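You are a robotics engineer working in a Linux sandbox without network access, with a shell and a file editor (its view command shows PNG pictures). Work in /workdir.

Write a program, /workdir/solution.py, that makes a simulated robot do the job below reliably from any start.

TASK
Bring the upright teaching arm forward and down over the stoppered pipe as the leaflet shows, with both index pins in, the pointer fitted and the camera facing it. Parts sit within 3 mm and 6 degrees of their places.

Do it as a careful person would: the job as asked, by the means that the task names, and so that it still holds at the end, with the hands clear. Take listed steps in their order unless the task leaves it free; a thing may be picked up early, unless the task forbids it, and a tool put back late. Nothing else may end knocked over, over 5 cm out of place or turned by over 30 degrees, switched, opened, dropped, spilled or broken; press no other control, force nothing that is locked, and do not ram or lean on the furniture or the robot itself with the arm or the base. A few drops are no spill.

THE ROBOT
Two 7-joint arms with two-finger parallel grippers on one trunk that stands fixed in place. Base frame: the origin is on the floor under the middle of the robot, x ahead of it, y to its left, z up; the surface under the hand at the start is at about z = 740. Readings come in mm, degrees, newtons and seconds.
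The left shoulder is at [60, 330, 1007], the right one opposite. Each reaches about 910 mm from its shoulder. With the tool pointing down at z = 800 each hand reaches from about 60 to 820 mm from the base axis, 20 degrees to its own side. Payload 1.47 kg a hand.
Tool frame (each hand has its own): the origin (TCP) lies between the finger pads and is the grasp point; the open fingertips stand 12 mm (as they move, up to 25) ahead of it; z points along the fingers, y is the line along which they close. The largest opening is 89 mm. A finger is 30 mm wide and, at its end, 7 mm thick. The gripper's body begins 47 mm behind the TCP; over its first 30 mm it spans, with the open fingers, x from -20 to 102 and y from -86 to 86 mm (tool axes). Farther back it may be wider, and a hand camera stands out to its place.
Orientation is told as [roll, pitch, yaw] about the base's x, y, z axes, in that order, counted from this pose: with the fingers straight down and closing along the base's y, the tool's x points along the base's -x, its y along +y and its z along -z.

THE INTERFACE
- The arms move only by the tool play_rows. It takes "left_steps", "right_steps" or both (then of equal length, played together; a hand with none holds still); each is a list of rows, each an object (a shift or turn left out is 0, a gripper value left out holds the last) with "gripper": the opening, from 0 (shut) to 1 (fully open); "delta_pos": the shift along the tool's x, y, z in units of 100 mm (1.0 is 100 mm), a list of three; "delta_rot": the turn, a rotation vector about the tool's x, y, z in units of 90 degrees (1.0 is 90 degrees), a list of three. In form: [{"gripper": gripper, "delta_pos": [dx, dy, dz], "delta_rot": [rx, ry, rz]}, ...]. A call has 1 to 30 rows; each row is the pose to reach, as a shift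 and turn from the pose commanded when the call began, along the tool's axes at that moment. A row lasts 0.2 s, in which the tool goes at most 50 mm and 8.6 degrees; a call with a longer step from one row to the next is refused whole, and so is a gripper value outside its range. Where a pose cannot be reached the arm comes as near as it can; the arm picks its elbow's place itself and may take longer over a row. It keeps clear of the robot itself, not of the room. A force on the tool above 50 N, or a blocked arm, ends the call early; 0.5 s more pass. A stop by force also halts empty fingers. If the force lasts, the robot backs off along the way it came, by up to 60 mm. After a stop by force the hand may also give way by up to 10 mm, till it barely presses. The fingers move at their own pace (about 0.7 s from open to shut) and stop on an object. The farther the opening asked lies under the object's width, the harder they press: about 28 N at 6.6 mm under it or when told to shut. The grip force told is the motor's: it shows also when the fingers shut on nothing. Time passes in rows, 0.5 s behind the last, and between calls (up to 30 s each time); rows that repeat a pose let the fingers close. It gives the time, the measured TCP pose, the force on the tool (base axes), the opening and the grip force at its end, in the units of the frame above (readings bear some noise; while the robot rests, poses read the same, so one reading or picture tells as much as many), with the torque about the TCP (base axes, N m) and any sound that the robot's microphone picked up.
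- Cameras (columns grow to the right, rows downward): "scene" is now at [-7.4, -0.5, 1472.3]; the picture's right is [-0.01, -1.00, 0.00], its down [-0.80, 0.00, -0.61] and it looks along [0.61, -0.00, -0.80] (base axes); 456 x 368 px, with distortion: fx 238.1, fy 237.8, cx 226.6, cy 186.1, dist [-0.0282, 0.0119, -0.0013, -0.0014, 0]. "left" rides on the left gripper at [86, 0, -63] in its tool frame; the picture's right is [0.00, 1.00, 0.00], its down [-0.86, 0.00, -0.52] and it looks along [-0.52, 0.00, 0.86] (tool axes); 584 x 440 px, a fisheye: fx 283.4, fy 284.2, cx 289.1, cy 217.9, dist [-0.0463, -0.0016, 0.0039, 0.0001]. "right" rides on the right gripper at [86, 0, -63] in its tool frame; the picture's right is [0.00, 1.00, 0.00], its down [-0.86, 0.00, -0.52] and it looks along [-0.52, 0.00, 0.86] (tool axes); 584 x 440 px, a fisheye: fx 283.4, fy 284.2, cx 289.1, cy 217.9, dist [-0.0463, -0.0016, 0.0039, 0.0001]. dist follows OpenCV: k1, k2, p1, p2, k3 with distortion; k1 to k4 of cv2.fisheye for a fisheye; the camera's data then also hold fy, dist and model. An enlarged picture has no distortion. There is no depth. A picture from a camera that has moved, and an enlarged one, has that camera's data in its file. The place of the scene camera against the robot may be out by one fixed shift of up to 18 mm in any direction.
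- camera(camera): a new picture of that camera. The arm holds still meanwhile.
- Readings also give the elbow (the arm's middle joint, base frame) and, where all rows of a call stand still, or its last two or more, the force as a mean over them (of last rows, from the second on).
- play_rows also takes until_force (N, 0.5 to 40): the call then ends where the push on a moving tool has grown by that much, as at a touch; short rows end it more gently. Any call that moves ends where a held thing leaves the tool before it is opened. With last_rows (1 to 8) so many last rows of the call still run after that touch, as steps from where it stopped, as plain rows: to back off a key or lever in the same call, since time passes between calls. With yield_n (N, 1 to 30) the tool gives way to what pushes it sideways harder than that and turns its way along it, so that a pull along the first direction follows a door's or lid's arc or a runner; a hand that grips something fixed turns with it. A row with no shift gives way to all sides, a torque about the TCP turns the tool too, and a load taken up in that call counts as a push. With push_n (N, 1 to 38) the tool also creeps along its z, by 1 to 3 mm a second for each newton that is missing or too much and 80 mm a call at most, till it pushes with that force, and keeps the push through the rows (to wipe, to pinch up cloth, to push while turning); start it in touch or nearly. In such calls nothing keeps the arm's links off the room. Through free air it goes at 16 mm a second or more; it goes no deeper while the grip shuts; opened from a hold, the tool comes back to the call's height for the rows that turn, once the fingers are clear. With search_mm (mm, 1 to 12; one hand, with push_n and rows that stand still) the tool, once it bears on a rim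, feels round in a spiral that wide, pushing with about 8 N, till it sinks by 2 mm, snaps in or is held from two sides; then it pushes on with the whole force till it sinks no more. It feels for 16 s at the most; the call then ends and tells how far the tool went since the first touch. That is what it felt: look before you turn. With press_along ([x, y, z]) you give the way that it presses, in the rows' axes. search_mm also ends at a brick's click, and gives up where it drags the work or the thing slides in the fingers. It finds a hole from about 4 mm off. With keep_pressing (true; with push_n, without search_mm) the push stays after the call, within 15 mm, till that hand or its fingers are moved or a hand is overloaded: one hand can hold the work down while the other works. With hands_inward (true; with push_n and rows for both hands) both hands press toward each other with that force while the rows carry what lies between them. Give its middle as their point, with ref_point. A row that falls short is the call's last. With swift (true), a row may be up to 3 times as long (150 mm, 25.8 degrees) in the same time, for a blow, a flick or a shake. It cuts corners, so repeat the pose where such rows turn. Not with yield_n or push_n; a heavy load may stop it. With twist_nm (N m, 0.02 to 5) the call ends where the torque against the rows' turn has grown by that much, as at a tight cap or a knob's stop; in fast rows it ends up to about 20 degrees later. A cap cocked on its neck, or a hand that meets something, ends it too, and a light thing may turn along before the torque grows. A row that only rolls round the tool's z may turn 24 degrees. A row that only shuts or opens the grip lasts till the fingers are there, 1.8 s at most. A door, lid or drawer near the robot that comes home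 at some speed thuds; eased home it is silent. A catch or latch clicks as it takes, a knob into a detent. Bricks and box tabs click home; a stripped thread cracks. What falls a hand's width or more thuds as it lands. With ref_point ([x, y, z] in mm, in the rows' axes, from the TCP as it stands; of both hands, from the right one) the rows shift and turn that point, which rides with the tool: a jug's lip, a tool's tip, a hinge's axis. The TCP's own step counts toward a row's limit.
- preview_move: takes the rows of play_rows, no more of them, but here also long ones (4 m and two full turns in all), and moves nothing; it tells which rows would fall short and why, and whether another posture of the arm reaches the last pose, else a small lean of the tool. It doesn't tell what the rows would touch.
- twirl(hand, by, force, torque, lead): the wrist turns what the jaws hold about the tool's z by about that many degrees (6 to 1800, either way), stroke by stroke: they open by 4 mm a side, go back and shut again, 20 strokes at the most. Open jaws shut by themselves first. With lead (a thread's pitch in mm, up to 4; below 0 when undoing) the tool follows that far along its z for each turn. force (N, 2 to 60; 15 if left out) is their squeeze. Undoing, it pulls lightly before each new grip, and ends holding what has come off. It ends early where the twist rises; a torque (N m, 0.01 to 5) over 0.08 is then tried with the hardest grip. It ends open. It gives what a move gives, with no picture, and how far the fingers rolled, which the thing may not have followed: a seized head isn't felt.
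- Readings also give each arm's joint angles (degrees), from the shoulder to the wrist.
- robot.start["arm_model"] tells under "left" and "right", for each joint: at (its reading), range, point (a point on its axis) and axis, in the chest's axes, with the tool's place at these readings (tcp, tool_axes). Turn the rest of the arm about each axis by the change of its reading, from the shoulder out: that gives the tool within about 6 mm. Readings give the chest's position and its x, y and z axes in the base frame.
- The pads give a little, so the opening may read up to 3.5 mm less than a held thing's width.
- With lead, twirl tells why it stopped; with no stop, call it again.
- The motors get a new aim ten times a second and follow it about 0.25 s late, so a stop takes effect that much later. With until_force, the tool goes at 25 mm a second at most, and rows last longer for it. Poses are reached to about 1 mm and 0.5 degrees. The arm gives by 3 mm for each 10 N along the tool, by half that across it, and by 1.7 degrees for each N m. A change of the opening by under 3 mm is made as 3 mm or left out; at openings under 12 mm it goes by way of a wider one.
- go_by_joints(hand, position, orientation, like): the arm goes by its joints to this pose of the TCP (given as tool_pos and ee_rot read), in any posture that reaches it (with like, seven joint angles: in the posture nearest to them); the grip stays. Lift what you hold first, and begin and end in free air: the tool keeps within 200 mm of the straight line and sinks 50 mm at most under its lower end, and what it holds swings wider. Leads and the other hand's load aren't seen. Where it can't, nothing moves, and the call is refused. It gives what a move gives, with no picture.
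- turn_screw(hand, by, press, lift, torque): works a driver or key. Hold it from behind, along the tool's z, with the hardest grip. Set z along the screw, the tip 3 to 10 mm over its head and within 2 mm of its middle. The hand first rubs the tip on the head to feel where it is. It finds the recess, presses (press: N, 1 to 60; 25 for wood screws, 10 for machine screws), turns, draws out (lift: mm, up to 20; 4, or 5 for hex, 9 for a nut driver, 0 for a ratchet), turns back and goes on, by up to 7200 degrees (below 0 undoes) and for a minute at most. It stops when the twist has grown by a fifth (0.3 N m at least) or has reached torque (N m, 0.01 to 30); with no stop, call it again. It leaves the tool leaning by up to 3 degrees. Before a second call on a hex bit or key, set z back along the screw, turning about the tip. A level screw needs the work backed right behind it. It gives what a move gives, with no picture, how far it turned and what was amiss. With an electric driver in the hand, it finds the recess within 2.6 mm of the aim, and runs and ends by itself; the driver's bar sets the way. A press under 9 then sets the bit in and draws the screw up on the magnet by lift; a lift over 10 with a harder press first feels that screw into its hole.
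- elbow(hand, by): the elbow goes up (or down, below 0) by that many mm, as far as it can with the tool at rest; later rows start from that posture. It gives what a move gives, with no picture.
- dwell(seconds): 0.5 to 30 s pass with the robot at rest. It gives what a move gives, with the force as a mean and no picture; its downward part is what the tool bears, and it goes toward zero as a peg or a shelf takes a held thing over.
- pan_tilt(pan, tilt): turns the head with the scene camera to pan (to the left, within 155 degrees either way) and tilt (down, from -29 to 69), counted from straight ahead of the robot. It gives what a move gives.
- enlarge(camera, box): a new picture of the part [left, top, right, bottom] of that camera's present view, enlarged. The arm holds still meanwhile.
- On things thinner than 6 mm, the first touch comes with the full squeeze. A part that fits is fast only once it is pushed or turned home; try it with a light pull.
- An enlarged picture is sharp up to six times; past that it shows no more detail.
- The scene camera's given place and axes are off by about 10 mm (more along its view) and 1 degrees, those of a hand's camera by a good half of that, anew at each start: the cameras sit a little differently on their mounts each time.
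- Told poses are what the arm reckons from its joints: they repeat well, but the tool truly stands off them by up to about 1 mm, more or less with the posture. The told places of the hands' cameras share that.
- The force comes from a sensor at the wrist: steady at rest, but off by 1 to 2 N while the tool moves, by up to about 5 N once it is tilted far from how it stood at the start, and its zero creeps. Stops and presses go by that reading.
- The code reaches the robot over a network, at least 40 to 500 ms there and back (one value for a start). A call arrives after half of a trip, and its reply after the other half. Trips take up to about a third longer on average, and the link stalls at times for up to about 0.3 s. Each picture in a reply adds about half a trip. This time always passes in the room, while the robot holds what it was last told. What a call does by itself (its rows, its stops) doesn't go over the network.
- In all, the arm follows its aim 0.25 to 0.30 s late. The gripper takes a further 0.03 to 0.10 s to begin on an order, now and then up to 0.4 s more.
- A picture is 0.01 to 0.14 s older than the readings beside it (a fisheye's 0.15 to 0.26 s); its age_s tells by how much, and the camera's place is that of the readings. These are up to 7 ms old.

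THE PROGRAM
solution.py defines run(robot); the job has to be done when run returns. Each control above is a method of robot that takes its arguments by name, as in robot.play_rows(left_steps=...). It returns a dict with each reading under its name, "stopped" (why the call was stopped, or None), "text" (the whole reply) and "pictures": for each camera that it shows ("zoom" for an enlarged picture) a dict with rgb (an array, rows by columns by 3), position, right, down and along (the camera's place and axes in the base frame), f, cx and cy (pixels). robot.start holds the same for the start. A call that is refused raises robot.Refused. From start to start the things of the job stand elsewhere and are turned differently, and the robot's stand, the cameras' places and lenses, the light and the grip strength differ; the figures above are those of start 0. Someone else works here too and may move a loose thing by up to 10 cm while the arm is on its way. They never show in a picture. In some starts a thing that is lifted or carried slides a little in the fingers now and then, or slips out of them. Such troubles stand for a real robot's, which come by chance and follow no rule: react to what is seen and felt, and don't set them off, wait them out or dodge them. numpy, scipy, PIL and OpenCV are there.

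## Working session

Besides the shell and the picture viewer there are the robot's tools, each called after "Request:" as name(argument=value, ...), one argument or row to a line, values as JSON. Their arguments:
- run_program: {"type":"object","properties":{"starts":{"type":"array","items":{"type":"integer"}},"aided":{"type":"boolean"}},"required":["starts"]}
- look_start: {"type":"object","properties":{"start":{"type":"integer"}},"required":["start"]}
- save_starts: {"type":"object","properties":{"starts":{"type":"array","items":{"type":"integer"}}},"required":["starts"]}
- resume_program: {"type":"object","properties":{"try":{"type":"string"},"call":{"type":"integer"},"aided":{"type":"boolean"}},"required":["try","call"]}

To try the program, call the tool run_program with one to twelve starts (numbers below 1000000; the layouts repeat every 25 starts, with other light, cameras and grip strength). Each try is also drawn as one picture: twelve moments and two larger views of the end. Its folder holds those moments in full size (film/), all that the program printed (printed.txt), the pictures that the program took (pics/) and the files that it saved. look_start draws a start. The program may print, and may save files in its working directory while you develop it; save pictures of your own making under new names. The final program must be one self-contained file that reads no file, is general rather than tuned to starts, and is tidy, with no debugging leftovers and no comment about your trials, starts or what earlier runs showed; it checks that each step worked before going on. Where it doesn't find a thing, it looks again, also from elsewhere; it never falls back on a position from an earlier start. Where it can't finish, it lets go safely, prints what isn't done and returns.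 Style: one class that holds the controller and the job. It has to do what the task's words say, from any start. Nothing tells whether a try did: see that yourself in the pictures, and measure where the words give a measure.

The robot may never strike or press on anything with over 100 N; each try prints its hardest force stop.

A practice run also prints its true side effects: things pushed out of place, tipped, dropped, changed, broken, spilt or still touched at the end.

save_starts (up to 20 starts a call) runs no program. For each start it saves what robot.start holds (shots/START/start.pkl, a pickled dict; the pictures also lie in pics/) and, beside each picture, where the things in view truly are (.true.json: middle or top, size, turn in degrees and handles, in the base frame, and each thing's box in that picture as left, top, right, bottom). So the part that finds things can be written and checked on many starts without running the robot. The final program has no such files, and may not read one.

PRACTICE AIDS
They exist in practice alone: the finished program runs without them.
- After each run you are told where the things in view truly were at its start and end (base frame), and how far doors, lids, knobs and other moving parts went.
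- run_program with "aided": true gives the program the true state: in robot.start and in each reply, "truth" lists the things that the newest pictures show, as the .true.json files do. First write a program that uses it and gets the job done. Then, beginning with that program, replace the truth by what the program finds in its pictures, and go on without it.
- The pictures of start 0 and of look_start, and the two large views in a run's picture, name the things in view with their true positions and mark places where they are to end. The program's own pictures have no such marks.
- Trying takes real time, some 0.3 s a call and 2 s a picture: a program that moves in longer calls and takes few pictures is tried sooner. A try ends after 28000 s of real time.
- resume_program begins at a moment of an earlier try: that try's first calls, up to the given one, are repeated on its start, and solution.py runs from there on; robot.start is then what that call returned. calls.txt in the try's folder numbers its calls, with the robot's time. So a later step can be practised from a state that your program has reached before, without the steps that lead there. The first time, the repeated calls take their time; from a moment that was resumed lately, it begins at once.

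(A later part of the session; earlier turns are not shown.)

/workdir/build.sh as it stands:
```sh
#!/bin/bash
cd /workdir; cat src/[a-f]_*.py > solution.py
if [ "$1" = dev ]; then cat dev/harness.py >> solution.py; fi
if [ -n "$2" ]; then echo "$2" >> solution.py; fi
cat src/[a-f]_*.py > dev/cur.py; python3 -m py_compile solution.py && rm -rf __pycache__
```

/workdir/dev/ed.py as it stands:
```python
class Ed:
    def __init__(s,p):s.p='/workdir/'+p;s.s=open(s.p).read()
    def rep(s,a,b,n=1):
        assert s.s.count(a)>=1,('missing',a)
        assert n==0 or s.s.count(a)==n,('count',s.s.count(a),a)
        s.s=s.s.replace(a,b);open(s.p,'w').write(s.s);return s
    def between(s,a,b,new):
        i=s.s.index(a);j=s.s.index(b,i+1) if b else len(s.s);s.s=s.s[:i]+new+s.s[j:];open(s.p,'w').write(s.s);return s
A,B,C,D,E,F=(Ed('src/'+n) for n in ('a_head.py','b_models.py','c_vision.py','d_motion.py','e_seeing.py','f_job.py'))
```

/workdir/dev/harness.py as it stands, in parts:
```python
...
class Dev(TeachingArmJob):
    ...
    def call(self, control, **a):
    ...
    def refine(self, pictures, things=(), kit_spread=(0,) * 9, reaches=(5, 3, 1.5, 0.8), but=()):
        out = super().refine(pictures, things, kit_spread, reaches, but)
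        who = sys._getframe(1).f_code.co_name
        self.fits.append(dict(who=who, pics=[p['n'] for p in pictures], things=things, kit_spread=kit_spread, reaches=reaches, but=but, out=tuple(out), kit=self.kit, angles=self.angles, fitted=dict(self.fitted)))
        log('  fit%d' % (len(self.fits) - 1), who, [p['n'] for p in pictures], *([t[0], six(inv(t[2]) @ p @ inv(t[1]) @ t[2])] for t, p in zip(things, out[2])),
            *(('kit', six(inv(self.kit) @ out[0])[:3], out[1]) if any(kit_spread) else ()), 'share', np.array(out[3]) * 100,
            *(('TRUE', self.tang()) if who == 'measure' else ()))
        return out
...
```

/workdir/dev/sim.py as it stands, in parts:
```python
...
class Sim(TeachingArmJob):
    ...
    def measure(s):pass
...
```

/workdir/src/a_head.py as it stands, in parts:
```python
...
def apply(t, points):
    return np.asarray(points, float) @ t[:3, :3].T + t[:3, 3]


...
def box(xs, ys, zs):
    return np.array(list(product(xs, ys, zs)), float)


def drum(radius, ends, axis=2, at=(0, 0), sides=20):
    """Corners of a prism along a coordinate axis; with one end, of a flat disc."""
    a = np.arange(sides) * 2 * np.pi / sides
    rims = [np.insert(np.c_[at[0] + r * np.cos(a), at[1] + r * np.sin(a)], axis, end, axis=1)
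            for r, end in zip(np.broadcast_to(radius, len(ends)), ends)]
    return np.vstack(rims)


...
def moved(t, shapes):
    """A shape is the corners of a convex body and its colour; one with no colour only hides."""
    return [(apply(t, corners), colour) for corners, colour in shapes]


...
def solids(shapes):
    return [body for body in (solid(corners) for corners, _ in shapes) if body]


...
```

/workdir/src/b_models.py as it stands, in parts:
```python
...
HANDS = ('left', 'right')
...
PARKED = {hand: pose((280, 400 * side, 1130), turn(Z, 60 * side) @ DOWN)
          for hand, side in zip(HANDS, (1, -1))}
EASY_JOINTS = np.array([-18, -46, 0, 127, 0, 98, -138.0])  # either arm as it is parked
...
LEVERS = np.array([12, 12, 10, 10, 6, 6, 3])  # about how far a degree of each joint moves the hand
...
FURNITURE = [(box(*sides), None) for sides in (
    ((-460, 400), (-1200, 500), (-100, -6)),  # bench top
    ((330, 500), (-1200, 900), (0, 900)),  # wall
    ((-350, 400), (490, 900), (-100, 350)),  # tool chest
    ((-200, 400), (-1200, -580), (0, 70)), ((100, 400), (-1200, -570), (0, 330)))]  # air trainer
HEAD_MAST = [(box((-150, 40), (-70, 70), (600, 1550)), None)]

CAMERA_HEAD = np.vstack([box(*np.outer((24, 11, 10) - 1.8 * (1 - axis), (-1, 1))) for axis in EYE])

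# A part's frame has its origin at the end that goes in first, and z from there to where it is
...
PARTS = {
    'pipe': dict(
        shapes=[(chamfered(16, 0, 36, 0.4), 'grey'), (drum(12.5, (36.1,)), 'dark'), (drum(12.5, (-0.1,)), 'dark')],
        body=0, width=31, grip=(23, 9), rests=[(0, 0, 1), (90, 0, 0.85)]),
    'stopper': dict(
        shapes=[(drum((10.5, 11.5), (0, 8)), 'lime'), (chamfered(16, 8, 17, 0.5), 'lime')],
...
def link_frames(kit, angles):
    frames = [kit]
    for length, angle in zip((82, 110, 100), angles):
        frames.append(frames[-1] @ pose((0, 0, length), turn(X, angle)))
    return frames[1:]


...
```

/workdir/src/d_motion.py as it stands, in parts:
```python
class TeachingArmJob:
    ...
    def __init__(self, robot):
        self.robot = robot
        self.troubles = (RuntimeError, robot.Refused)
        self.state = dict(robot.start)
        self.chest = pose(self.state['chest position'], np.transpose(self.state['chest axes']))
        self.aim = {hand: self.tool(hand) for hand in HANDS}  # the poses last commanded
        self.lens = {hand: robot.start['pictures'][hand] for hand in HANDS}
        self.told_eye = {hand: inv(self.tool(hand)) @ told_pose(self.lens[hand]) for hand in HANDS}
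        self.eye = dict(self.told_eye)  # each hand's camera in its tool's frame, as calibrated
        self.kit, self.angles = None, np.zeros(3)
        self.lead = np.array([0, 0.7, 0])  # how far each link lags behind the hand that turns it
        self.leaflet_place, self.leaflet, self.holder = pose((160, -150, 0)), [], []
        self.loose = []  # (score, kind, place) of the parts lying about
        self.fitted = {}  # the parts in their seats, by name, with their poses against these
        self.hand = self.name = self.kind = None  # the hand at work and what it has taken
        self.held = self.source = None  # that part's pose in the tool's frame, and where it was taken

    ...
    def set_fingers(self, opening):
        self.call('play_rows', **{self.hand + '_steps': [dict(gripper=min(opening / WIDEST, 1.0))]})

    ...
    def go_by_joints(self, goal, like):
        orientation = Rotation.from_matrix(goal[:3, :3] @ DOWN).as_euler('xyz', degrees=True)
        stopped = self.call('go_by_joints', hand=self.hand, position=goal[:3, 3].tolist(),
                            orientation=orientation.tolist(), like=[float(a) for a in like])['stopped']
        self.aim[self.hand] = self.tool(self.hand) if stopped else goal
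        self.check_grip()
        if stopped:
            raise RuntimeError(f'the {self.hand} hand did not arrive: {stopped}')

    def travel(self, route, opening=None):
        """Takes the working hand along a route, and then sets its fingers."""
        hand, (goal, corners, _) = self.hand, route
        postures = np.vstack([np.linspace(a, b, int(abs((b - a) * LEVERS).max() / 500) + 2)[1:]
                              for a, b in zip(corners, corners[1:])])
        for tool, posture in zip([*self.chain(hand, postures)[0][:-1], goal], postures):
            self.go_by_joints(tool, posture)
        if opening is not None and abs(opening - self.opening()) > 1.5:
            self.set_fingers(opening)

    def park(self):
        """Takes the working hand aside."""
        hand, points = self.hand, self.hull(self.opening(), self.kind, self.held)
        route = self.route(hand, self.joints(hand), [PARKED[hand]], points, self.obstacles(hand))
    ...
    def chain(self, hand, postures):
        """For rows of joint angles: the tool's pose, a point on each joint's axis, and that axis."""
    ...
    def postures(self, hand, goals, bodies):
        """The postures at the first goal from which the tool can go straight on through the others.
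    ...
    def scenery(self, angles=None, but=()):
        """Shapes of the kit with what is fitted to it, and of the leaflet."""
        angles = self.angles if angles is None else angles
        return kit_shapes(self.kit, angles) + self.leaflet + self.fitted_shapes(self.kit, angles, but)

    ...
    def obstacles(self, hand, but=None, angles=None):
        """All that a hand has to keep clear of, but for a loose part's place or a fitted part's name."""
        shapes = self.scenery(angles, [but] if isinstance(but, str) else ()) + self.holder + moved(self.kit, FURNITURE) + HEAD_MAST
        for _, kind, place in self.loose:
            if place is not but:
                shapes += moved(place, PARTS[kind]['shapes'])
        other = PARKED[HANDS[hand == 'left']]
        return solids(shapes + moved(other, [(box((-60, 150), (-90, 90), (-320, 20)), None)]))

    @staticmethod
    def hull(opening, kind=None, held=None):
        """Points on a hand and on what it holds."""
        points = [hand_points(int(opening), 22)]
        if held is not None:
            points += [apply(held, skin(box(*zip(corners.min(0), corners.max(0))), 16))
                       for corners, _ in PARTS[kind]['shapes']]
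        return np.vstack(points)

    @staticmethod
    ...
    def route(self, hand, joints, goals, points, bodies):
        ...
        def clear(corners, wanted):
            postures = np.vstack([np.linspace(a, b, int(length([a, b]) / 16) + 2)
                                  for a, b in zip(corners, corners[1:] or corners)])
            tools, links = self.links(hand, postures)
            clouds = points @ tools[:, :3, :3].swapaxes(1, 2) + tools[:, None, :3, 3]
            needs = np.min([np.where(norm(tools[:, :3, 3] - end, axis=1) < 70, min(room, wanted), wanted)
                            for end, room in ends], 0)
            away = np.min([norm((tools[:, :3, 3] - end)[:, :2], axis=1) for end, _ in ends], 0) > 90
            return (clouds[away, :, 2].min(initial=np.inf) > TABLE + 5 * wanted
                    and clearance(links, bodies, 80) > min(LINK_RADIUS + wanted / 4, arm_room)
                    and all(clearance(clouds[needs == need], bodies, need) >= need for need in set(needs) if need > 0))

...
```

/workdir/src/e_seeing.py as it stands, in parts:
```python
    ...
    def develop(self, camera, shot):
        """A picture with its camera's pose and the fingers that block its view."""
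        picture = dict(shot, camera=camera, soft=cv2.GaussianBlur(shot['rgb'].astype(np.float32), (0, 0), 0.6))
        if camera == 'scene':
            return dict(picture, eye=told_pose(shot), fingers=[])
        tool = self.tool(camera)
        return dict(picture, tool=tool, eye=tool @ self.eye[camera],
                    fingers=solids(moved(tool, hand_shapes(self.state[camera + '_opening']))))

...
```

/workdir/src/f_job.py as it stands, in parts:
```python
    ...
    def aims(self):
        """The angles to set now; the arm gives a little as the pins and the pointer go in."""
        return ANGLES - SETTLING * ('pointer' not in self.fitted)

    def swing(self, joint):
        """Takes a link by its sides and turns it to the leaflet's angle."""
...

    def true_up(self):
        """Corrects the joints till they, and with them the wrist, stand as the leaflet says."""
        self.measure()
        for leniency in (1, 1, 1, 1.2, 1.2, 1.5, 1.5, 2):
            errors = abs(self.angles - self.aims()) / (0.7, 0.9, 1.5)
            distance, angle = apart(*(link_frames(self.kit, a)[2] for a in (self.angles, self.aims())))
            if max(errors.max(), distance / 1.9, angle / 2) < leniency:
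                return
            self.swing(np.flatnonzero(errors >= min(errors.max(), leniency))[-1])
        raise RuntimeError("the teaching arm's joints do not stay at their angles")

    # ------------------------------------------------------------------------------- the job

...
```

```bash
cd /workdir && python3 - <<'X'
exec(open('dev/ed.py').read())
E.rep("        picture = dict(shot, camera=camera, soft=cv2.GaussianBlur(shot['rgb'].astype(np.float32), (0, 0), 0.6))\n",
"""        picture = dict(shot, camera=camera, cx=shot['cx'] - 0.5, cy=shot['cy'] - 0.5,  # to pixel centres
                       soft=cv2.GaussianBlur(shot['rgb'].astype(np.float32), (0, 0), 0.6))
""")
D.rep('''        """Takes the working hand along a route, and then sets its fingers."""''','''        """Takes the working hand along a route, sets its fingers and lets it come to rest for pictures."""''')
D.rep("            self.set_fingers(opening)\n\n    def park","            self.set_fingers(opening)\n        else:\n            self.call('dwell', seconds=0.5)\n\n    def park")
D.rep('''        stopped = self.call('go_by_joints', hand=self.hand, position=goal[:3, 3].tolist(),
                            orientation=orientation.tolist(), like=[float(a) for a in like])['stopped']
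''','''        try:
            stopped = self.call('go_by_joints', hand=self.hand, position=goal[:3, 3].tolist(),
                                orientation=orientation.tolist(), like=[float(a) for a in like])['stopped']
        except self.robot.Refused as refusal:
            stopped = refusal
''')
D.rep('''        if stopped:
            raise RuntimeError(f'the {self.hand} hand did not arrive''','''        if stopped:
            self.barred[self.hand].append(like)
            raise RuntimeError(f'the {self.hand} hand did not arrive''')
D.rep("        self.loose = []  #","        self.barred = {hand: [] for hand in HANDS}  # postures that an arm failed to reach\n        self.loose = []  #")
D.rep('''            tools, links = self.links(hand, postures)
            clouds''','''            if any(norm((postures[1:] - barred) * LEVERS, axis=1).min() < 20 for barred in self.barred[hand]):
                return False
            tools, links = self.links(hand, postures)
            clouds''')
D.between("        shapes = self.scenery(angles, [but]","    @staticmethod\n    def hull",'''        shapes = self.scenery(angles, [but] if isinstance(but, str) else ()) + self.holder
        for _, kind, place in self.loose:
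            if place is not but:
                shapes += moved(place, PARTS[kind]['shapes'])
        other = HANDS[hand == 'left']
        shoulder, elbow, wrist = self.chain(other, EASY_JOINTS[None])[1][0, 1::2]
        joints = [JOINT_BALL + point for point in (shoulder * (1, 1, 0), shoulder, elbow, wrist)]
        shapes += [(np.vstack(limb), None) for limb in zip(joints, joints[1:])]
        return solids(shapes + moved(PARKED[other], HAND_BOX) + HEAD_MAST + moved(self.kit, FURNITURE))

''')
B.rep("HEAD_MAST = [(box((-150, 40), (-70, 70), (600, 1550)), None)]\n","HEAD_MAST = [(box((-150, 40), (-70, 70), (600, 1550)), None)]\nHAND_BOX = [(box((-60, 150), (-90, 90), (-320, 20)), None)]\nJOINT_BALL = drum((45, 105, 105, 45), (-100, -40, 40, 100), sides=8)\n")
F.between("    def true_up(self):","    # ------------------------------------------------------------------------------- the job",'''    def flaw(self, angles):
        """How far these angles, or the pointer's ends with them, are from the aims: 1 is as far as will do."""
        ends, aimed = (apply(link_frames(self.kit, a)[2], [(0, 0, -30), (0, 0, 70)]) for a in (angles, self.aims()))
        return max(*abs(angles - self.aims()) / (0.8, 1, 1.8), *norm(ends - aimed, axis=1) / (1.8, 2.6))

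    def true_up(self):
        """Corrects the joint that matters most, till the arm stands as the leaflet says."""
        self.measure()
        for leniency in (1, 1, 1, 1, 1.2, 1.2, 1.5, 1.5, 2):
            if self.flaw(self.angles) < leniency:
                return
            gains = [self.flaw(np.where(axis, self.aims(), self.angles)) for axis in EYE]
            far = np.flatnonzero(abs(self.angles - self.aims()) > 1.8)
            self.swing(far[0] if len(far) else np.argmin(gains))
        raise RuntimeError("the teaching arm's joints do not stay at their angles")

''')
H=Ed('dev/harness.py')
H.rep("        who = sys._getframe(1).f_code.co_name\n","        who = next(f.name for f in traceback.extract_stack()[-2::-1] if f.name not in ('fit', '<genexpr>', 'best_fit'))\n")
X
./build.sh dev; grep -n "leaflet\|dwell\|def call" dev/sim.py | cut -c1-200
```

```text
34:    def call(s,control,**a):
50:        s.kit=pose((623,s.T[0],740));s.leaflet_place=s.T[3];s.leaflet=moved(s.kit@s.leaflet_place,LEAFLET)
```

```bash
cd /workdir && ls && wc -l src/*.py solution.py && cat build.sh && cat dev/sim.py
```

```text
build.sh
dev
m.png
m2.png
mont.py
pics
runs
shots
solution.py
src
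start0
tr.py
   140 src/a_head.py
   194 src/b_models.py
   215 src/c_vision.py
   289 src/d_motion.py
   282 src/e_seeing.py
   522 src/f_job.py
  1724 solution.py
  3366 total
#!/bin/bash
cd /workdir; cat src/[a-f]_*.py > solution.py
if [ "$1" = dev ]; then cat dev/harness.py >> solution.py; fi
if [ -n "$2" ]; then echo "$2" >> solution.py; fi
cat src/[a-f]_*.py > dev/cur.py; python3 -m py_compile solution.py && rm -rf __pycache__
# kinematic dry run of the whole job with perception stubbed
import sys,pickle,glob,json,time,traceback
exec(open('/workdir/dev/cur.py').read())
np.set_printoptions(precision=0,suppress=True,linewidth=200)
import warnings; warnings.filterwarnings('ignore', message='Gimbal')
def truth(n):
    T={}
    for f in glob.glob(f'/workdir/shots/{n}/**/*.true.json',recursive=True):
        j=json.load(open(f));j=j if isinstance(j,list) else j.get('things',j)
        for t in j:T[(t['name'],tuple(t['centre']))]=t
    L=[];holder=[]
    for t in T.values():
        k=t['name'].split()[-1];c=np.array(t['centre'],float)
        if k=='arm':Y=c[1]
        if k not in PARTS:continue
        pitch=90 if t['tilt']>45 else 0
        yaw={'pin':t['yaw'],'camera':t['yaw']+90*(pitch>0)}.get(k,0)
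        r=pose(axes=turn(Z,yaw))@resting(k,pitch,0)
        mid=apply(r,(0,0,max(c[:,2].max() for c,_ in PARTS[k]['shapes'])/2))
        place=pose((c[0]-mid[0],c[1]-mid[1],740))@r;L.append((.8,k,place))
        if k=='pointer':holder=moved(pose((c[0],c[1],740),turn(Z,t['yaw'])),HOLDER)
    return Y,L,holder
class R:
    class Refused(Exception):pass
class Sim(TeachingArmJob):
    verbose=False
    def setup(s,Y,L,holder,leaf):s.T=(Y,L,holder,leaf);s.notes=[];s.n=0;s.cpu=0;s.t0=time.process_time();s.bad=[];s.cmd=dict(s.aim)
    def step(s,h,goal):
        (q,),(ok,)=s.solve(h,s.joints(h)[None],goal,4)
        if not ok:s.bad.append(('ik',h,goal[:3,3]))
        lo,hi=np.transpose(s.state['arm_model'][h]['range'])
        if ((q<lo)|(q>hi)).any() or q[3]<28:s.bad.append(('limit',h,q.round()))
        s.state[h+'_joint angles']=q;s.state[h+'_tool_pos']=goal[:3,3];s.state[h+'_ee_rot']=Rotation.from_matrix(goal[:3,:3]@DOWN).as_euler('xyz',degrees=True);s.cmd[h]=goal
    def call(s,control,**a):
        s.n+=1;h=s.hand;s.cpu=max(s.cpu,time.process_time()-s.t0)
        if control=='play_rows':
            c=s.cmd[h]
            for r in a[h+'_steps']:
                if 'delta_pos' in r:
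                    g=c@nudge(np.r_[np.array(r['delta_pos'])*100,np.array(r['delta_rot'])*90]);d=apart(s.cmd[h],g)
                    if d[0]>50 or d[1]>8.6:s.bad.append(('long row',d))
                    s.step(h,g)
                if 'gripper' in r:s.state[h+'_opening']=r['gripper']*WIDEST
        if control=='go_by_joints':
            g=pose(a['position'],Rotation.from_euler('xyz',a['orientation'],degrees=True).as_matrix()@DOWN);like=np.array(a['like'])
            s.state[h+'_joint angles']=like.astype(float);s.step(h,g)
        if s.verbose and control!='pan_tilt':print('  ',control[:2],h[0],len(a.get(h+'_steps',[])),s.state[h+'_tool_pos'],s.state[h+'_ee_rot'],s.joints(h))
        s.t0=time.process_time();return dict(stopped=None)
    def find_kit(s):
        s.kit=pose((623,s.T[0],740));s.leaflet_place=s.T[3];s.leaflet=moved(s.kit@s.leaflet_place,LEAFLET)
    def look_from(s,*v):
        r=super().look_from(*v)
        if not r:s.notes.append('nolook %s %d'%(s.hand[0],v[1]))
        return r
    def snap(s):return dict(camera=s.hand,tool=s.tool(s.hand))
    def zoom(s,*a):return []
    def spot_kit(s,p):return s.kit
    def reconcile(s,*a):return 1
    def survey(s,*p):
        if not s.holder:s.loose=list(s.T[1]);s.holder=s.T[2]
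    def examine(s,kind,place):s.forget(middle_of(kind,place));s.loose.append((1,kind,place));return place
    def close_on(s,w):s.state[s.hand+'_opening']=w;return True
    def sight(s,name=None):return name and seat_of(name,s.kit,s.angles)
    def inspect(s,name):return seat_of(name,s.kit,s.angles)
    def measure(s):pass
    def plan_pick(s,name,place):
        r=super().plan_pick(name,place);s.notes.append('%s:%s%d%s%s'%(name[:4],r[0][0],r[1][1],'a'*bool(r[1][2]),'t'*(r[2]-PARTS[SEATS[name][0]]['width']<10)) if r else name+':none');return r
    def put_down(s):
        super().put_down();s.notes.append('down')
    def feed(s,name,short=0):
        if short:s.notes.append('short%g'%short)
        super().feed(name,short)
    def persist(s,step,*a):
        if s.verbose:print('STEP',step.__name__,a)
        return step(*a)
def scatter(Y,L,holder,rng):
    # move each loose part by up to 10 cm, keeping it clear of the others and of the kit
    out=[]
    for sc,k,p in L:
        for _ in range(100):
            a=rng.uniform(0,360);d=turn(Z,a)@X*rng.uniform(0,100);m=middle_of(k,p)*(1,1,0)
            t=pose(m+d,turn(Z,rng.uniform(-40,40)))@pose(-m);q=t@p
            hs=moved(t,holder) if k=='pointer' else []
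            pts=np.vstack([skin(box(*zip(c.min(0),c.max(0))),8) for c,_ in moved(q,PARTS[k]['shapes'])+hs])
            others=[x for _,kk,pp in out+L[len(out)+1:] for x in moved(pp,PARTS[kk]['shapes'])]+(holder if k!='pointer' else [])
            if clearance(pts,solids(others+kit_shapes(pose((623,Y,740)),np.zeros(3))))>15 and pts[:,0].min()>330 and (pts[:,0].max()<710 or pts[:,1].min()>Y+90):break
        else:q=p;hs=holder
        if k=='pointer':holder=hs
        out.append((sc,k,q))
    return out,holder
def go(n,seed=0,verbose=False):
    r=R();r.start=pickle.load(open(f'/workdir/shots/{n}/start.pkl','rb'));j=Sim(r);j.verbose=verbose
    Y,L,holder=truth(n);rng=np.random.default_rng(seed*100+n)
    if seed:L,holder=scatter(Y,L,holder,rng)
    if verbose:print([(k,middle_of(k,p)) for _,k,p in L])
    j.setup(Y,L,holder,pose((rng.uniform(100,160),rng.uniform(-215,-90),0),turn(Z,rng.uniform(-7,7))));t0=time.time()
    import io,contextlib;o=io.StringIO()
    with contextlib.redirect_stdout(sys.stdout if verbose else o):j.work()
    return '%d/%d %.0fs cpu%.0f n%d %s | %s %s'%(n,seed,time.time()-t0,j.cpu,j.n,' '.join(j.notes),o.getvalue().replace('The teaching arm is set up.','OK').strip()[:100],j.bad[:2] or '')
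def go2(a):return go(*a)
if __name__=='__main__':
    if sys.argv[1]=='v':print(go(int(sys.argv[2]),int(sys.argv[3]),True))
    else:
        from multiprocessing import Pool
        with Pool(2) as P:
            for l in P.imap(go2,[(n,int(s)) for s in sys.argv[1:] for n in range(12)]):print(l,flush=True)
```

```bash
cd /workdir && cat src/a_head.py src/b_models.py
```

```text
"""Sets up the teaching arm as its leaflet shows.

Order of work: pipe, stopper, upper arm, forearm, wrist, two index pins, pointer, mast camera.
Things are found by fitting their outlines to the hand cameras' pictures, and every route is
played through on a model of the arm before it is driven. Lengths are mm, angles degrees.
"""
from collections import namedtuple
from functools import lru_cache
from itertools import product

import cv2
import numpy as np
from numpy.linalg import inv, norm
from scipy.optimize import least_squares
from scipy.spatial import ConvexHull
from scipy.spatial.transform import Rotation

# ---------------------------------------------------------------------------------- geometry

X, Y, Z = EYE = np.eye(3)


def turn(axis, angle):
    """Rotation matrix about a unit axis."""
    x, y, z = axis
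    k = np.array([[0, -z, y], [z, 0, -x], [-y, x, 0]])
    a = np.radians(angle)
    return EYE + np.sin(a) * k + (1 - np.cos(a)) * k @ k


def pose(place=(0, 0, 0), axes=EYE):
    """4 x 4 transform."""
    t = np.eye(4)
    t[:3, :3], t[:3, 3] = axes, place
    return t


def nudge(six):
    """Transform of a shift and a rotation vector."""
    angle = norm(six[3:6])
    return pose(six[:3], turn(six[3:6] / angle, angle) if angle else EYE)


def apply(t, points):
    return np.asarray(points, float) @ t[:3, :3].T + t[:3, 3]


def unit(vector):
    return vector / norm(vector)


def angle_between(a, b):
    return np.degrees(np.arccos(np.clip(a @ b, -1, 1)))


def apart(a, b):
    """Distance and angle between two poses."""
    cosine = (np.trace(a[:3, :3].T @ b[:3, :3]) - 1) / 2
    return norm(a[:3, 3] - b[:3, 3]), np.degrees(np.arccos(np.clip(cosine, -1, 1)))


def sweep(a, b, step=40.0):
    """Evenly spaced poses from a (left out) to b."""
    shift = b[:3, 3] - a[:3, 3]
    spin = Rotation.from_matrix(a[:3, :3].T @ b[:3, :3]).as_rotvec(degrees=True)
    count = int(max(norm(shift) / step, norm(spin) / 8)) + 1
    return [pose(share * shift) @ a @ nudge(np.r_[0, 0, 0, share * spin])
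            for share in np.arange(1, count + 1) / count]


def box(xs, ys, zs):
    return np.array(list(product(xs, ys, zs)), float)


def drum(radius, ends, axis=2, at=(0, 0), sides=20):
    """Corners of a prism along a coordinate axis; with one end, of a flat disc."""
    a = np.arange(sides) * 2 * np.pi / sides
    rims = [np.insert(np.c_[at[0] + r * np.cos(a), at[1] + r * np.sin(a)], axis, end, axis=1)
            for r, end in zip(np.broadcast_to(radius, len(ends)), ends)]
    return np.vstack(rims)


def chamfered(radius, low, high, cut, sides=20):
    """Corners of a prism along z with its rims cut."""
    return drum((radius - cut, radius, radius, radius - cut), (low, low + cut, high - cut, high), sides=sides)


def moved(t, shapes):
    """A shape is the corners of a convex body and its colour; one with no colour only hides."""
    return [(apply(t, corners), colour) for corners, colour in shapes]


def solid(corners):
    """Face planes and bounds of a convex body; None for a flat one."""
    if len(corners) < 6 or np.linalg.svd(corners - corners.mean(0), compute_uv=False)[2] < 1e-6:
        return None
    return np.unique(ConvexHull(corners).equations.round(5), axis=0), corners.min(0), corners.max(0)


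def solids(shapes):
    return [body for body in (solid(corners) for corners, _ in shapes) if body]


def skin(corners, gap):
    """Points spread over the faces of an eight-cornered body."""
    cell = corners.reshape(2, 2, 2, 3)
    counts = [int(norm(np.diff(cell, axis=k), axis=-1).max() / gap) + 2 for k in range(3)]
    grid = box(*(np.linspace(0, 1, n) for n in counts))
    grid = grid[((grid == 0) | (grid == 1)).any(1)]
    u, v, w = (np.c_[1 - share, share] for share in grid.T)
    return np.einsum('ni,nj,nk,ijkc->nc', u, v, w, cell)


def clearance(points, bodies, most=40.0):
    """Least distance from the points to the bodies, counted up to a limit."""
    points = points.reshape(-1, 3)
    first, last = points.min(0), points.max(0)
    for faces, low, high in bodies:
        if (first < high + most).all() and (last > low - most).all():
            near = points[((points > low - most) & (points < high + most)).all(1)]
            if len(near):
                most = max(0, min(most, (near @ faces[:, :3].T + faces[:, 3]).max(1).min()))
    return most


def hidden(origin, points, body, margin=0.5, short=4.0):
    """Which of the points lie behind a body, seen from the origin."""
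    faces, low, high = body
    lengths = norm(points - origin, axis=1)
    rays = (points - origin) / lengths[:, None]
    middle = (low + high) / 2 - origin
    near = middle @ middle - (rays @ middle) ** 2 < (norm(high - low) / 2 + margin) ** 2
    slope = rays[near] @ faces[:, :3].T
    cut = (margin - faces[:, :3] @ origin - faces[:, 3]) / np.where(abs(slope) < 1e-9, 1e-9, slope)
    enter = np.where(slope <= -1e-9, cut, 0).max(1, initial=0)
    leave = np.where(slope > -1e-9, cut, np.inf).min(1, initial=np.inf)
    near[near] = enter < np.minimum(leave, lengths[near] - short)
    return near


# ------------------------------------------------------------------------------------ models

HANDS = ('left', 'right')
DOWN = np.diag([-1.0, 1.0, -1.0])  # tool axes with the fingers straight down
WIDEST = 88.9
PARKED = {hand: pose((280, 400 * side, 1130), turn(Z, 60 * side) @ DOWN)
          for hand, side in zip(HANDS, (1, -1))}
EASY_JOINTS = np.array([-18, -46, 0, 127, 0, 98, -138.0])  # either arm as it is parked
JOINT_LIMITS = np.array([(-90, -75, -75, 40, -165, 15, -169), (125, 95, 75, 152, 165, 150, 169)])
LEVERS = np.array([12, 12, 10, 10, 6, 6, 3])  # about how far a degree of each joint moves the hand
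ARM_LENGTH, LINK_RADIUS = 642, 55  # from shoulder to wrist with the elbow at its limit
WRIST_ASIDE, WRIST_BEHIND = 76, 247  # where the wrist is against the TCP
TABLE = 740.0

# The kit's frame has its origin on the table under the shoulder, and x along the joints' axes.
ANGLES = np.array([40.0, 70.0, 70.0])
SETTLING = np.array([0.35, 0.3, 0])
KIT_PLAY = (1.2, 1.2, 1.2, 0, 0, 0, 0.6, 0.8, 1.5)  # how far a close look may move the kit and its joints
KIT_FIXED = (0,) * 9
JOINTS = ('upper arm', 'forearm', 'wrist')
PLATE, RING, SOCKET = 12.0, (0.0, -164.7), (45.0, -215.0)
ON_PLATE = ((-70, -240), (70, 60))
BENCH = ((-420, -560), (290, 470))
SHOULDER_HOLE = pose((-22, 0, 82), turn(X, 40)) @ pose((0, 0, 30))
ELBOW_HOLE = pose((11, 0, 110), turn(X, 70)) @ pose((0, 0, 30))
BUSHING = [(drum(7.5, (-0.6,), 0), 'yellow'), (drum(3.7, (-0.7,), 0), 'dark')]
BASE = [
    (box((-70, 70), (-240, 60), (0, PLATE)), None),
    (box((-69.8, 69.8), (-239, 60), (PLATE,)), 'warm'),
    *((box((x - 1.5, x + 1.5), (-240, 60), (12.1,)), 'dark') for x in (-50, -25, 0, 25, 50)),
    *((drum(5, (PLATE, 15.5), at=at, sides=12), 'dark')
      for at in ((-60, 50), (-60, -230), (60, 50), (60, -150))),
    (drum(22, (PLATE, 19.8), at=RING), 'dark'),
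    (box((-11.9, 11.9), (-11.9, 11.9), (PLATE, 29.7)) + (*SOCKET, 0), 'blue'),
    (box((-5.5, 5.5), (-5.5, 5.5), (29.9,)) + (*SOCKET, 0), 'dark'),
    (drum(42, (PLATE, 17)), None), (drum(36, (17, 36)), None), (drum(36.2, (36, 41)), 'red'),
    (drum(41.2, (-22, -12), 0, (0, 82), 24), 'plain'), (drum(11.9, (-25.4, -22), 0, (0, 82)), 'dark'),
    (drum(26, (12, 22), 0, (0, 82)), None), (drum(19, (22, 56), 0, (0, 82)), None),
    *moved(SHOULDER_HOLE, BUSHING)]
LINKS = [
    [(np.vstack([drum(17.9, (-11.4, 11), 0), drum(21, (-11.4, 11), 0, (0, 110))]), 'plain'),
     (drum(12.9, (-14.2, -11.5), 0, (0, 110)), 'red'), (drum(41, (11.1, 21), 0, (0, 110), 24), 'plain'),
     *moved(ELBOW_HOLE, BUSHING)],
    [(np.vstack([drum(18, (22, 42), 0), drum(14, (22, 42), 0, (0, 100))]), 'plain'),
     (drum(15, (42, 56), 0), None), (drum(11, (10, 22), 0, (0, 100)), None)],
    [(drum(11.9, (-11.8, 29.7)), 'dark'), (drum(12.2, (24, 29)), 'red'), (drum(4.5, (-12,)), 'dark')]]
LEAFLET = [(np.vstack([box((-7, 170), (-217, 217), (0,)), box((140, 170), (-217, 217), (270,))]), None)]
HOLDER = [(box((-22, 22), (-21, 89), (0, 28)), 'plain')]
FURNITURE = [(box(*sides), None) for sides in (
    ((-460, 400), (-1200, 500), (-100, -6)),  # bench top
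    ((330, 500), (-1200, 900), (0, 900)),  # wall
    ((-350, 400), (490, 900), (-100, 350)),  # tool chest
    ((-200, 400), (-1200, -580), (0, 70)), ((100, 400), (-1200, -570), (0, 330)))]  # air trainer
HEAD_MAST = [(box((-150, 40), (-70, 70), (600, 1550)), None)]
HAND_BOX = [(box((-60, 150), (-90, 90), (-320, 20)), None)]
JOINT_BALL = drum((45, 105, 105, 45), (-100, -40, 40, 100), sides=8)

CAMERA_HEAD = np.vstack([box(*np.outer((24, 11, 10) - 1.8 * (1 - axis), (-1, 1))) for axis in EYE])

# A part's frame has its origin at the end that goes in first, and z from there to where it is
# gripped. body: its coloured shape; grip: how far along z, and how far the fingertips reach past
# that; rests: (pitch, roll, odds) as it may stand or lie, the handiest first.
PARTS = {
    'pipe': dict(
        shapes=[(chamfered(16, 0, 36, 0.4), 'grey'), (drum(12.5, (36.1,)), 'dark'), (drum(12.5, (-0.1,)), 'dark')],
        body=0, width=31, grip=(23, 9), rests=[(0, 0, 1), (90, 0, 0.85)]),
    'stopper': dict(
        shapes=[(drum((10.5, 11.5), (0, 8)), 'lime'), (chamfered(16, 8, 17, 0.5), 'lime')],
        body=1, width=32, grip=(12.5, 4), rests=[(0, 0, 1), (60, 0, 0.85), (180, 0, 0.88)]),
    'pin': dict(
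        shapes=[(drum((1.2, 2.9, 2.9), (0, 3, 28)), 'plain'), (chamfered(9.5, 28, 56, 1, 6), 'yellow')],
        body=1, width=18, grip=(59, 7), rests=[(90, 0, 1)]),
    'pointer': dict(
        shapes=[(drum((0.5, 3.9, 3.9), (0, 8, 83)), 'plain'), (chamfered(9, 83, 105, 1.4), 'red')],
        body=1, width=18, grip=(94, 8.5), rests=[(0, 0, 1), (84, 0, 0.9)]),
    'camera': dict(
        shapes=[(box((-4.9, 4.9), (-4.9, 4.9), (0, 50)), 'plain'), (CAMERA_HEAD + 60 * Z, 'dark'),
                *((drum(5.5, (11, 12.8), 1, (x, 60), 12), 'cyan') for x in (-13, 13))],
        body=1, width=48, grip=(60, 9), rests=[(0, 0, 1), (90, 0, 1), (90, 180, 0.9), (69, 90, 0.85), (69, 270, 0.85)])}
# How a part may have slid and swivelled between the fingers, in the tool's axes, the least first.
SLIPS = sorted(((x, 0, z, 0, swivel, 0) for x in (0, -7, 7) for z in (0, 6, -6) for swivel in (0, -14, 14, -28, 28)),
               key=lambda slip: norm(np.divide(slip, (1, 1, 1, 2, 2, 2))))
# What is fitted: its kind, how deep it goes into its seat, and the hand that does it best.
SEATS = {'pipe': ('pipe', 8, 'left'), 'stopper': ('stopper', 8, 'left'),
         'shoulder pin': ('pin', 28, 'left'), 'elbow pin': ('pin', 28, 'left'),
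         'pointer': ('pointer', 83, 'right'), 'camera': ('camera', 18, 'right')}


def length(postures):
    """A measure of the way through some postures, with a little added for each stop."""
    return (norm(np.diff(postures, axis=0) * LEVERS, axis=1) + 30).sum()


def levelled(kit):
    """A pose set down flat on the table."""
    return pose((*kit[:2, 3], TABLE), spin_of(kit))


def link_frames(kit, angles):
    frames = [kit]
    for length, angle in zip((82, 110, 100), angles):
        frames.append(frames[-1] @ pose((0, 0, length), turn(X, angle)))
    return frames[1:]


def kit_shapes(kit, angles):
    frames = [kit] + link_frames(kit, angles)
    return [shape for t, shapes in zip(frames, [BASE] + LINKS) for shape in moved(t, shapes)]


def seat_of(name, kit, angles):
    """Where a part belongs."""
    upper, _, wrist = link_frames(kit, angles)
    inward, pointer = pose((28, 0, 0), turn(Y, -90)), wrist @ pose((0, 0, 71), turn(X, 180))
    raised = max(0, kit[2, 3] + PLATE + 45 - pointer[2, 3])  # under a low arm it stands on the stopper
    return {'pipe': kit @ pose((*RING, PLATE)), 'stopper': kit @ pose((*RING, PLATE + 28)),
            'shoulder pin': kit @ SHOULDER_HOLE @ inward, 'elbow pin': upper @ ELBOW_HOLE @ inward,
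            'pointer': pointer @ pose((0, 0, raised)),
            'camera': kit @ pose((*SOCKET, PLATE))}[name]


def fingertip(opening):
    """How far the fingertips stand ahead of the TCP."""
    return np.interp(opening, [0, 13, 27, 45, 67, 89], [25, 25.5, 25.4, 23.8, 19.8, 12.5])


def hand_shapes(opening):
    """Gripper body and fingers in the tool's frame."""
    tip, half = fingertip(opening), opening / 2
    bodies = [box((-22, 33), (-54, 54), (-150, -44))]
    link = box((-15, 15), (half / 2, half * 0.8 + 54), (tip - 62, tip - 40))
    link[1::2, 1] = np.tile([half, half + 16], 2)
    finger = (box((-15, 15), (half, half + 7.5), (tip - 48, tip)),
              box((-10, 10), (half, half + 14), (tip - 50, tip - 10)),
              link, box((-15, 15), (half / 2, half * 0.8 + 54), (-85, tip - 62)))
    bodies += [corners * (1, side, 1) for side in (1, -1) for corners in finger]
    return [(corners, None) for corners in bodies]


@lru_cache(maxsize=None)
def hand_points(opening, gap):
    """Points on the gripper and its camera."""
    body, *fingers = (corners for corners, _ in hand_shapes(opening))
    camera = box((72, 114), (-17, 17), (-100, -58)), box((30, 80), (-10, 10), (-150, -90))
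    return np.vstack([skin(corners, gap) for corners in fingers]
                     + [skin(corners, max(gap, 14)) for corners in (body, *camera)])


def resting(kind, pitch, roll):
    """A part's pose as it lies on a level top, with its body over the origin."""
    part = PARTS[kind]
    t = pose(axes=turn(X, pitch) @ turn(Z, roll))
    corners = [corners for corners, _ in moved(t, part['shapes'])]
    t[:2, 3] = -corners[part['body']].mean(0)[:2]
    t[2, 3] = -np.vstack(corners)[:, 2].min() + (4 if (kind, pitch) == ('pointer', 0) else 0)
    return t


def rests_of(kind):
    """The poses in which a part can be put down; the pointer stands only in its holder."""
    return [resting(kind, pitch, roll) for pitch, roll, _ in PARTS[kind]['rests'][kind == 'pointer':]]


def middle_of(kind, place):
    return apply(place, PARTS[kind]['shapes'][PARTS[kind]['body']][0].mean(0))


def misfit(kind, off):
    """How far a part's body is from its place, given its pose against its seat."""
    return middle_of(kind, off) - middle_of(kind, pose())


def spin_of(t):
    """The part of a turn that is about z."""
    return turn(Z, np.degrees(np.arctan2(t[1, 0] - t[0, 1], t[0, 0] + t[1, 1])))


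def grasp_of(kind, place, across, tilt, aside):
    """Tool pose that closes along a level line on a resting part, leaning about that line."""
    part = PARTS[kind]
    axes = turn(across, tilt) @ np.c_[np.cross(Z, across), across, -Z]
    along, inset = part['grip']
    tip = fingertip(part['width'])
    tool = pose(apply(place, (0, 0, along)), axes) @ pose((aside + 9 * axes[2, 0], 0, inset - tip))
    floor = min(corners[:, 2].min() for corners, _ in moved(place, part['shapes']))
    sunk = floor + 1.5 - apply(tool, [(-15, 0, tip), (15, 0, tip)])[:, 2].min()
    return tool @ pose((0, 0, max(sunk, 0) / axes[2, 2]))


def within(points, bounds):
    flat = np.asarray(points)[..., :2]
    return ((flat > bounds[0]) & (flat < bounds[1])).all(-1)
```

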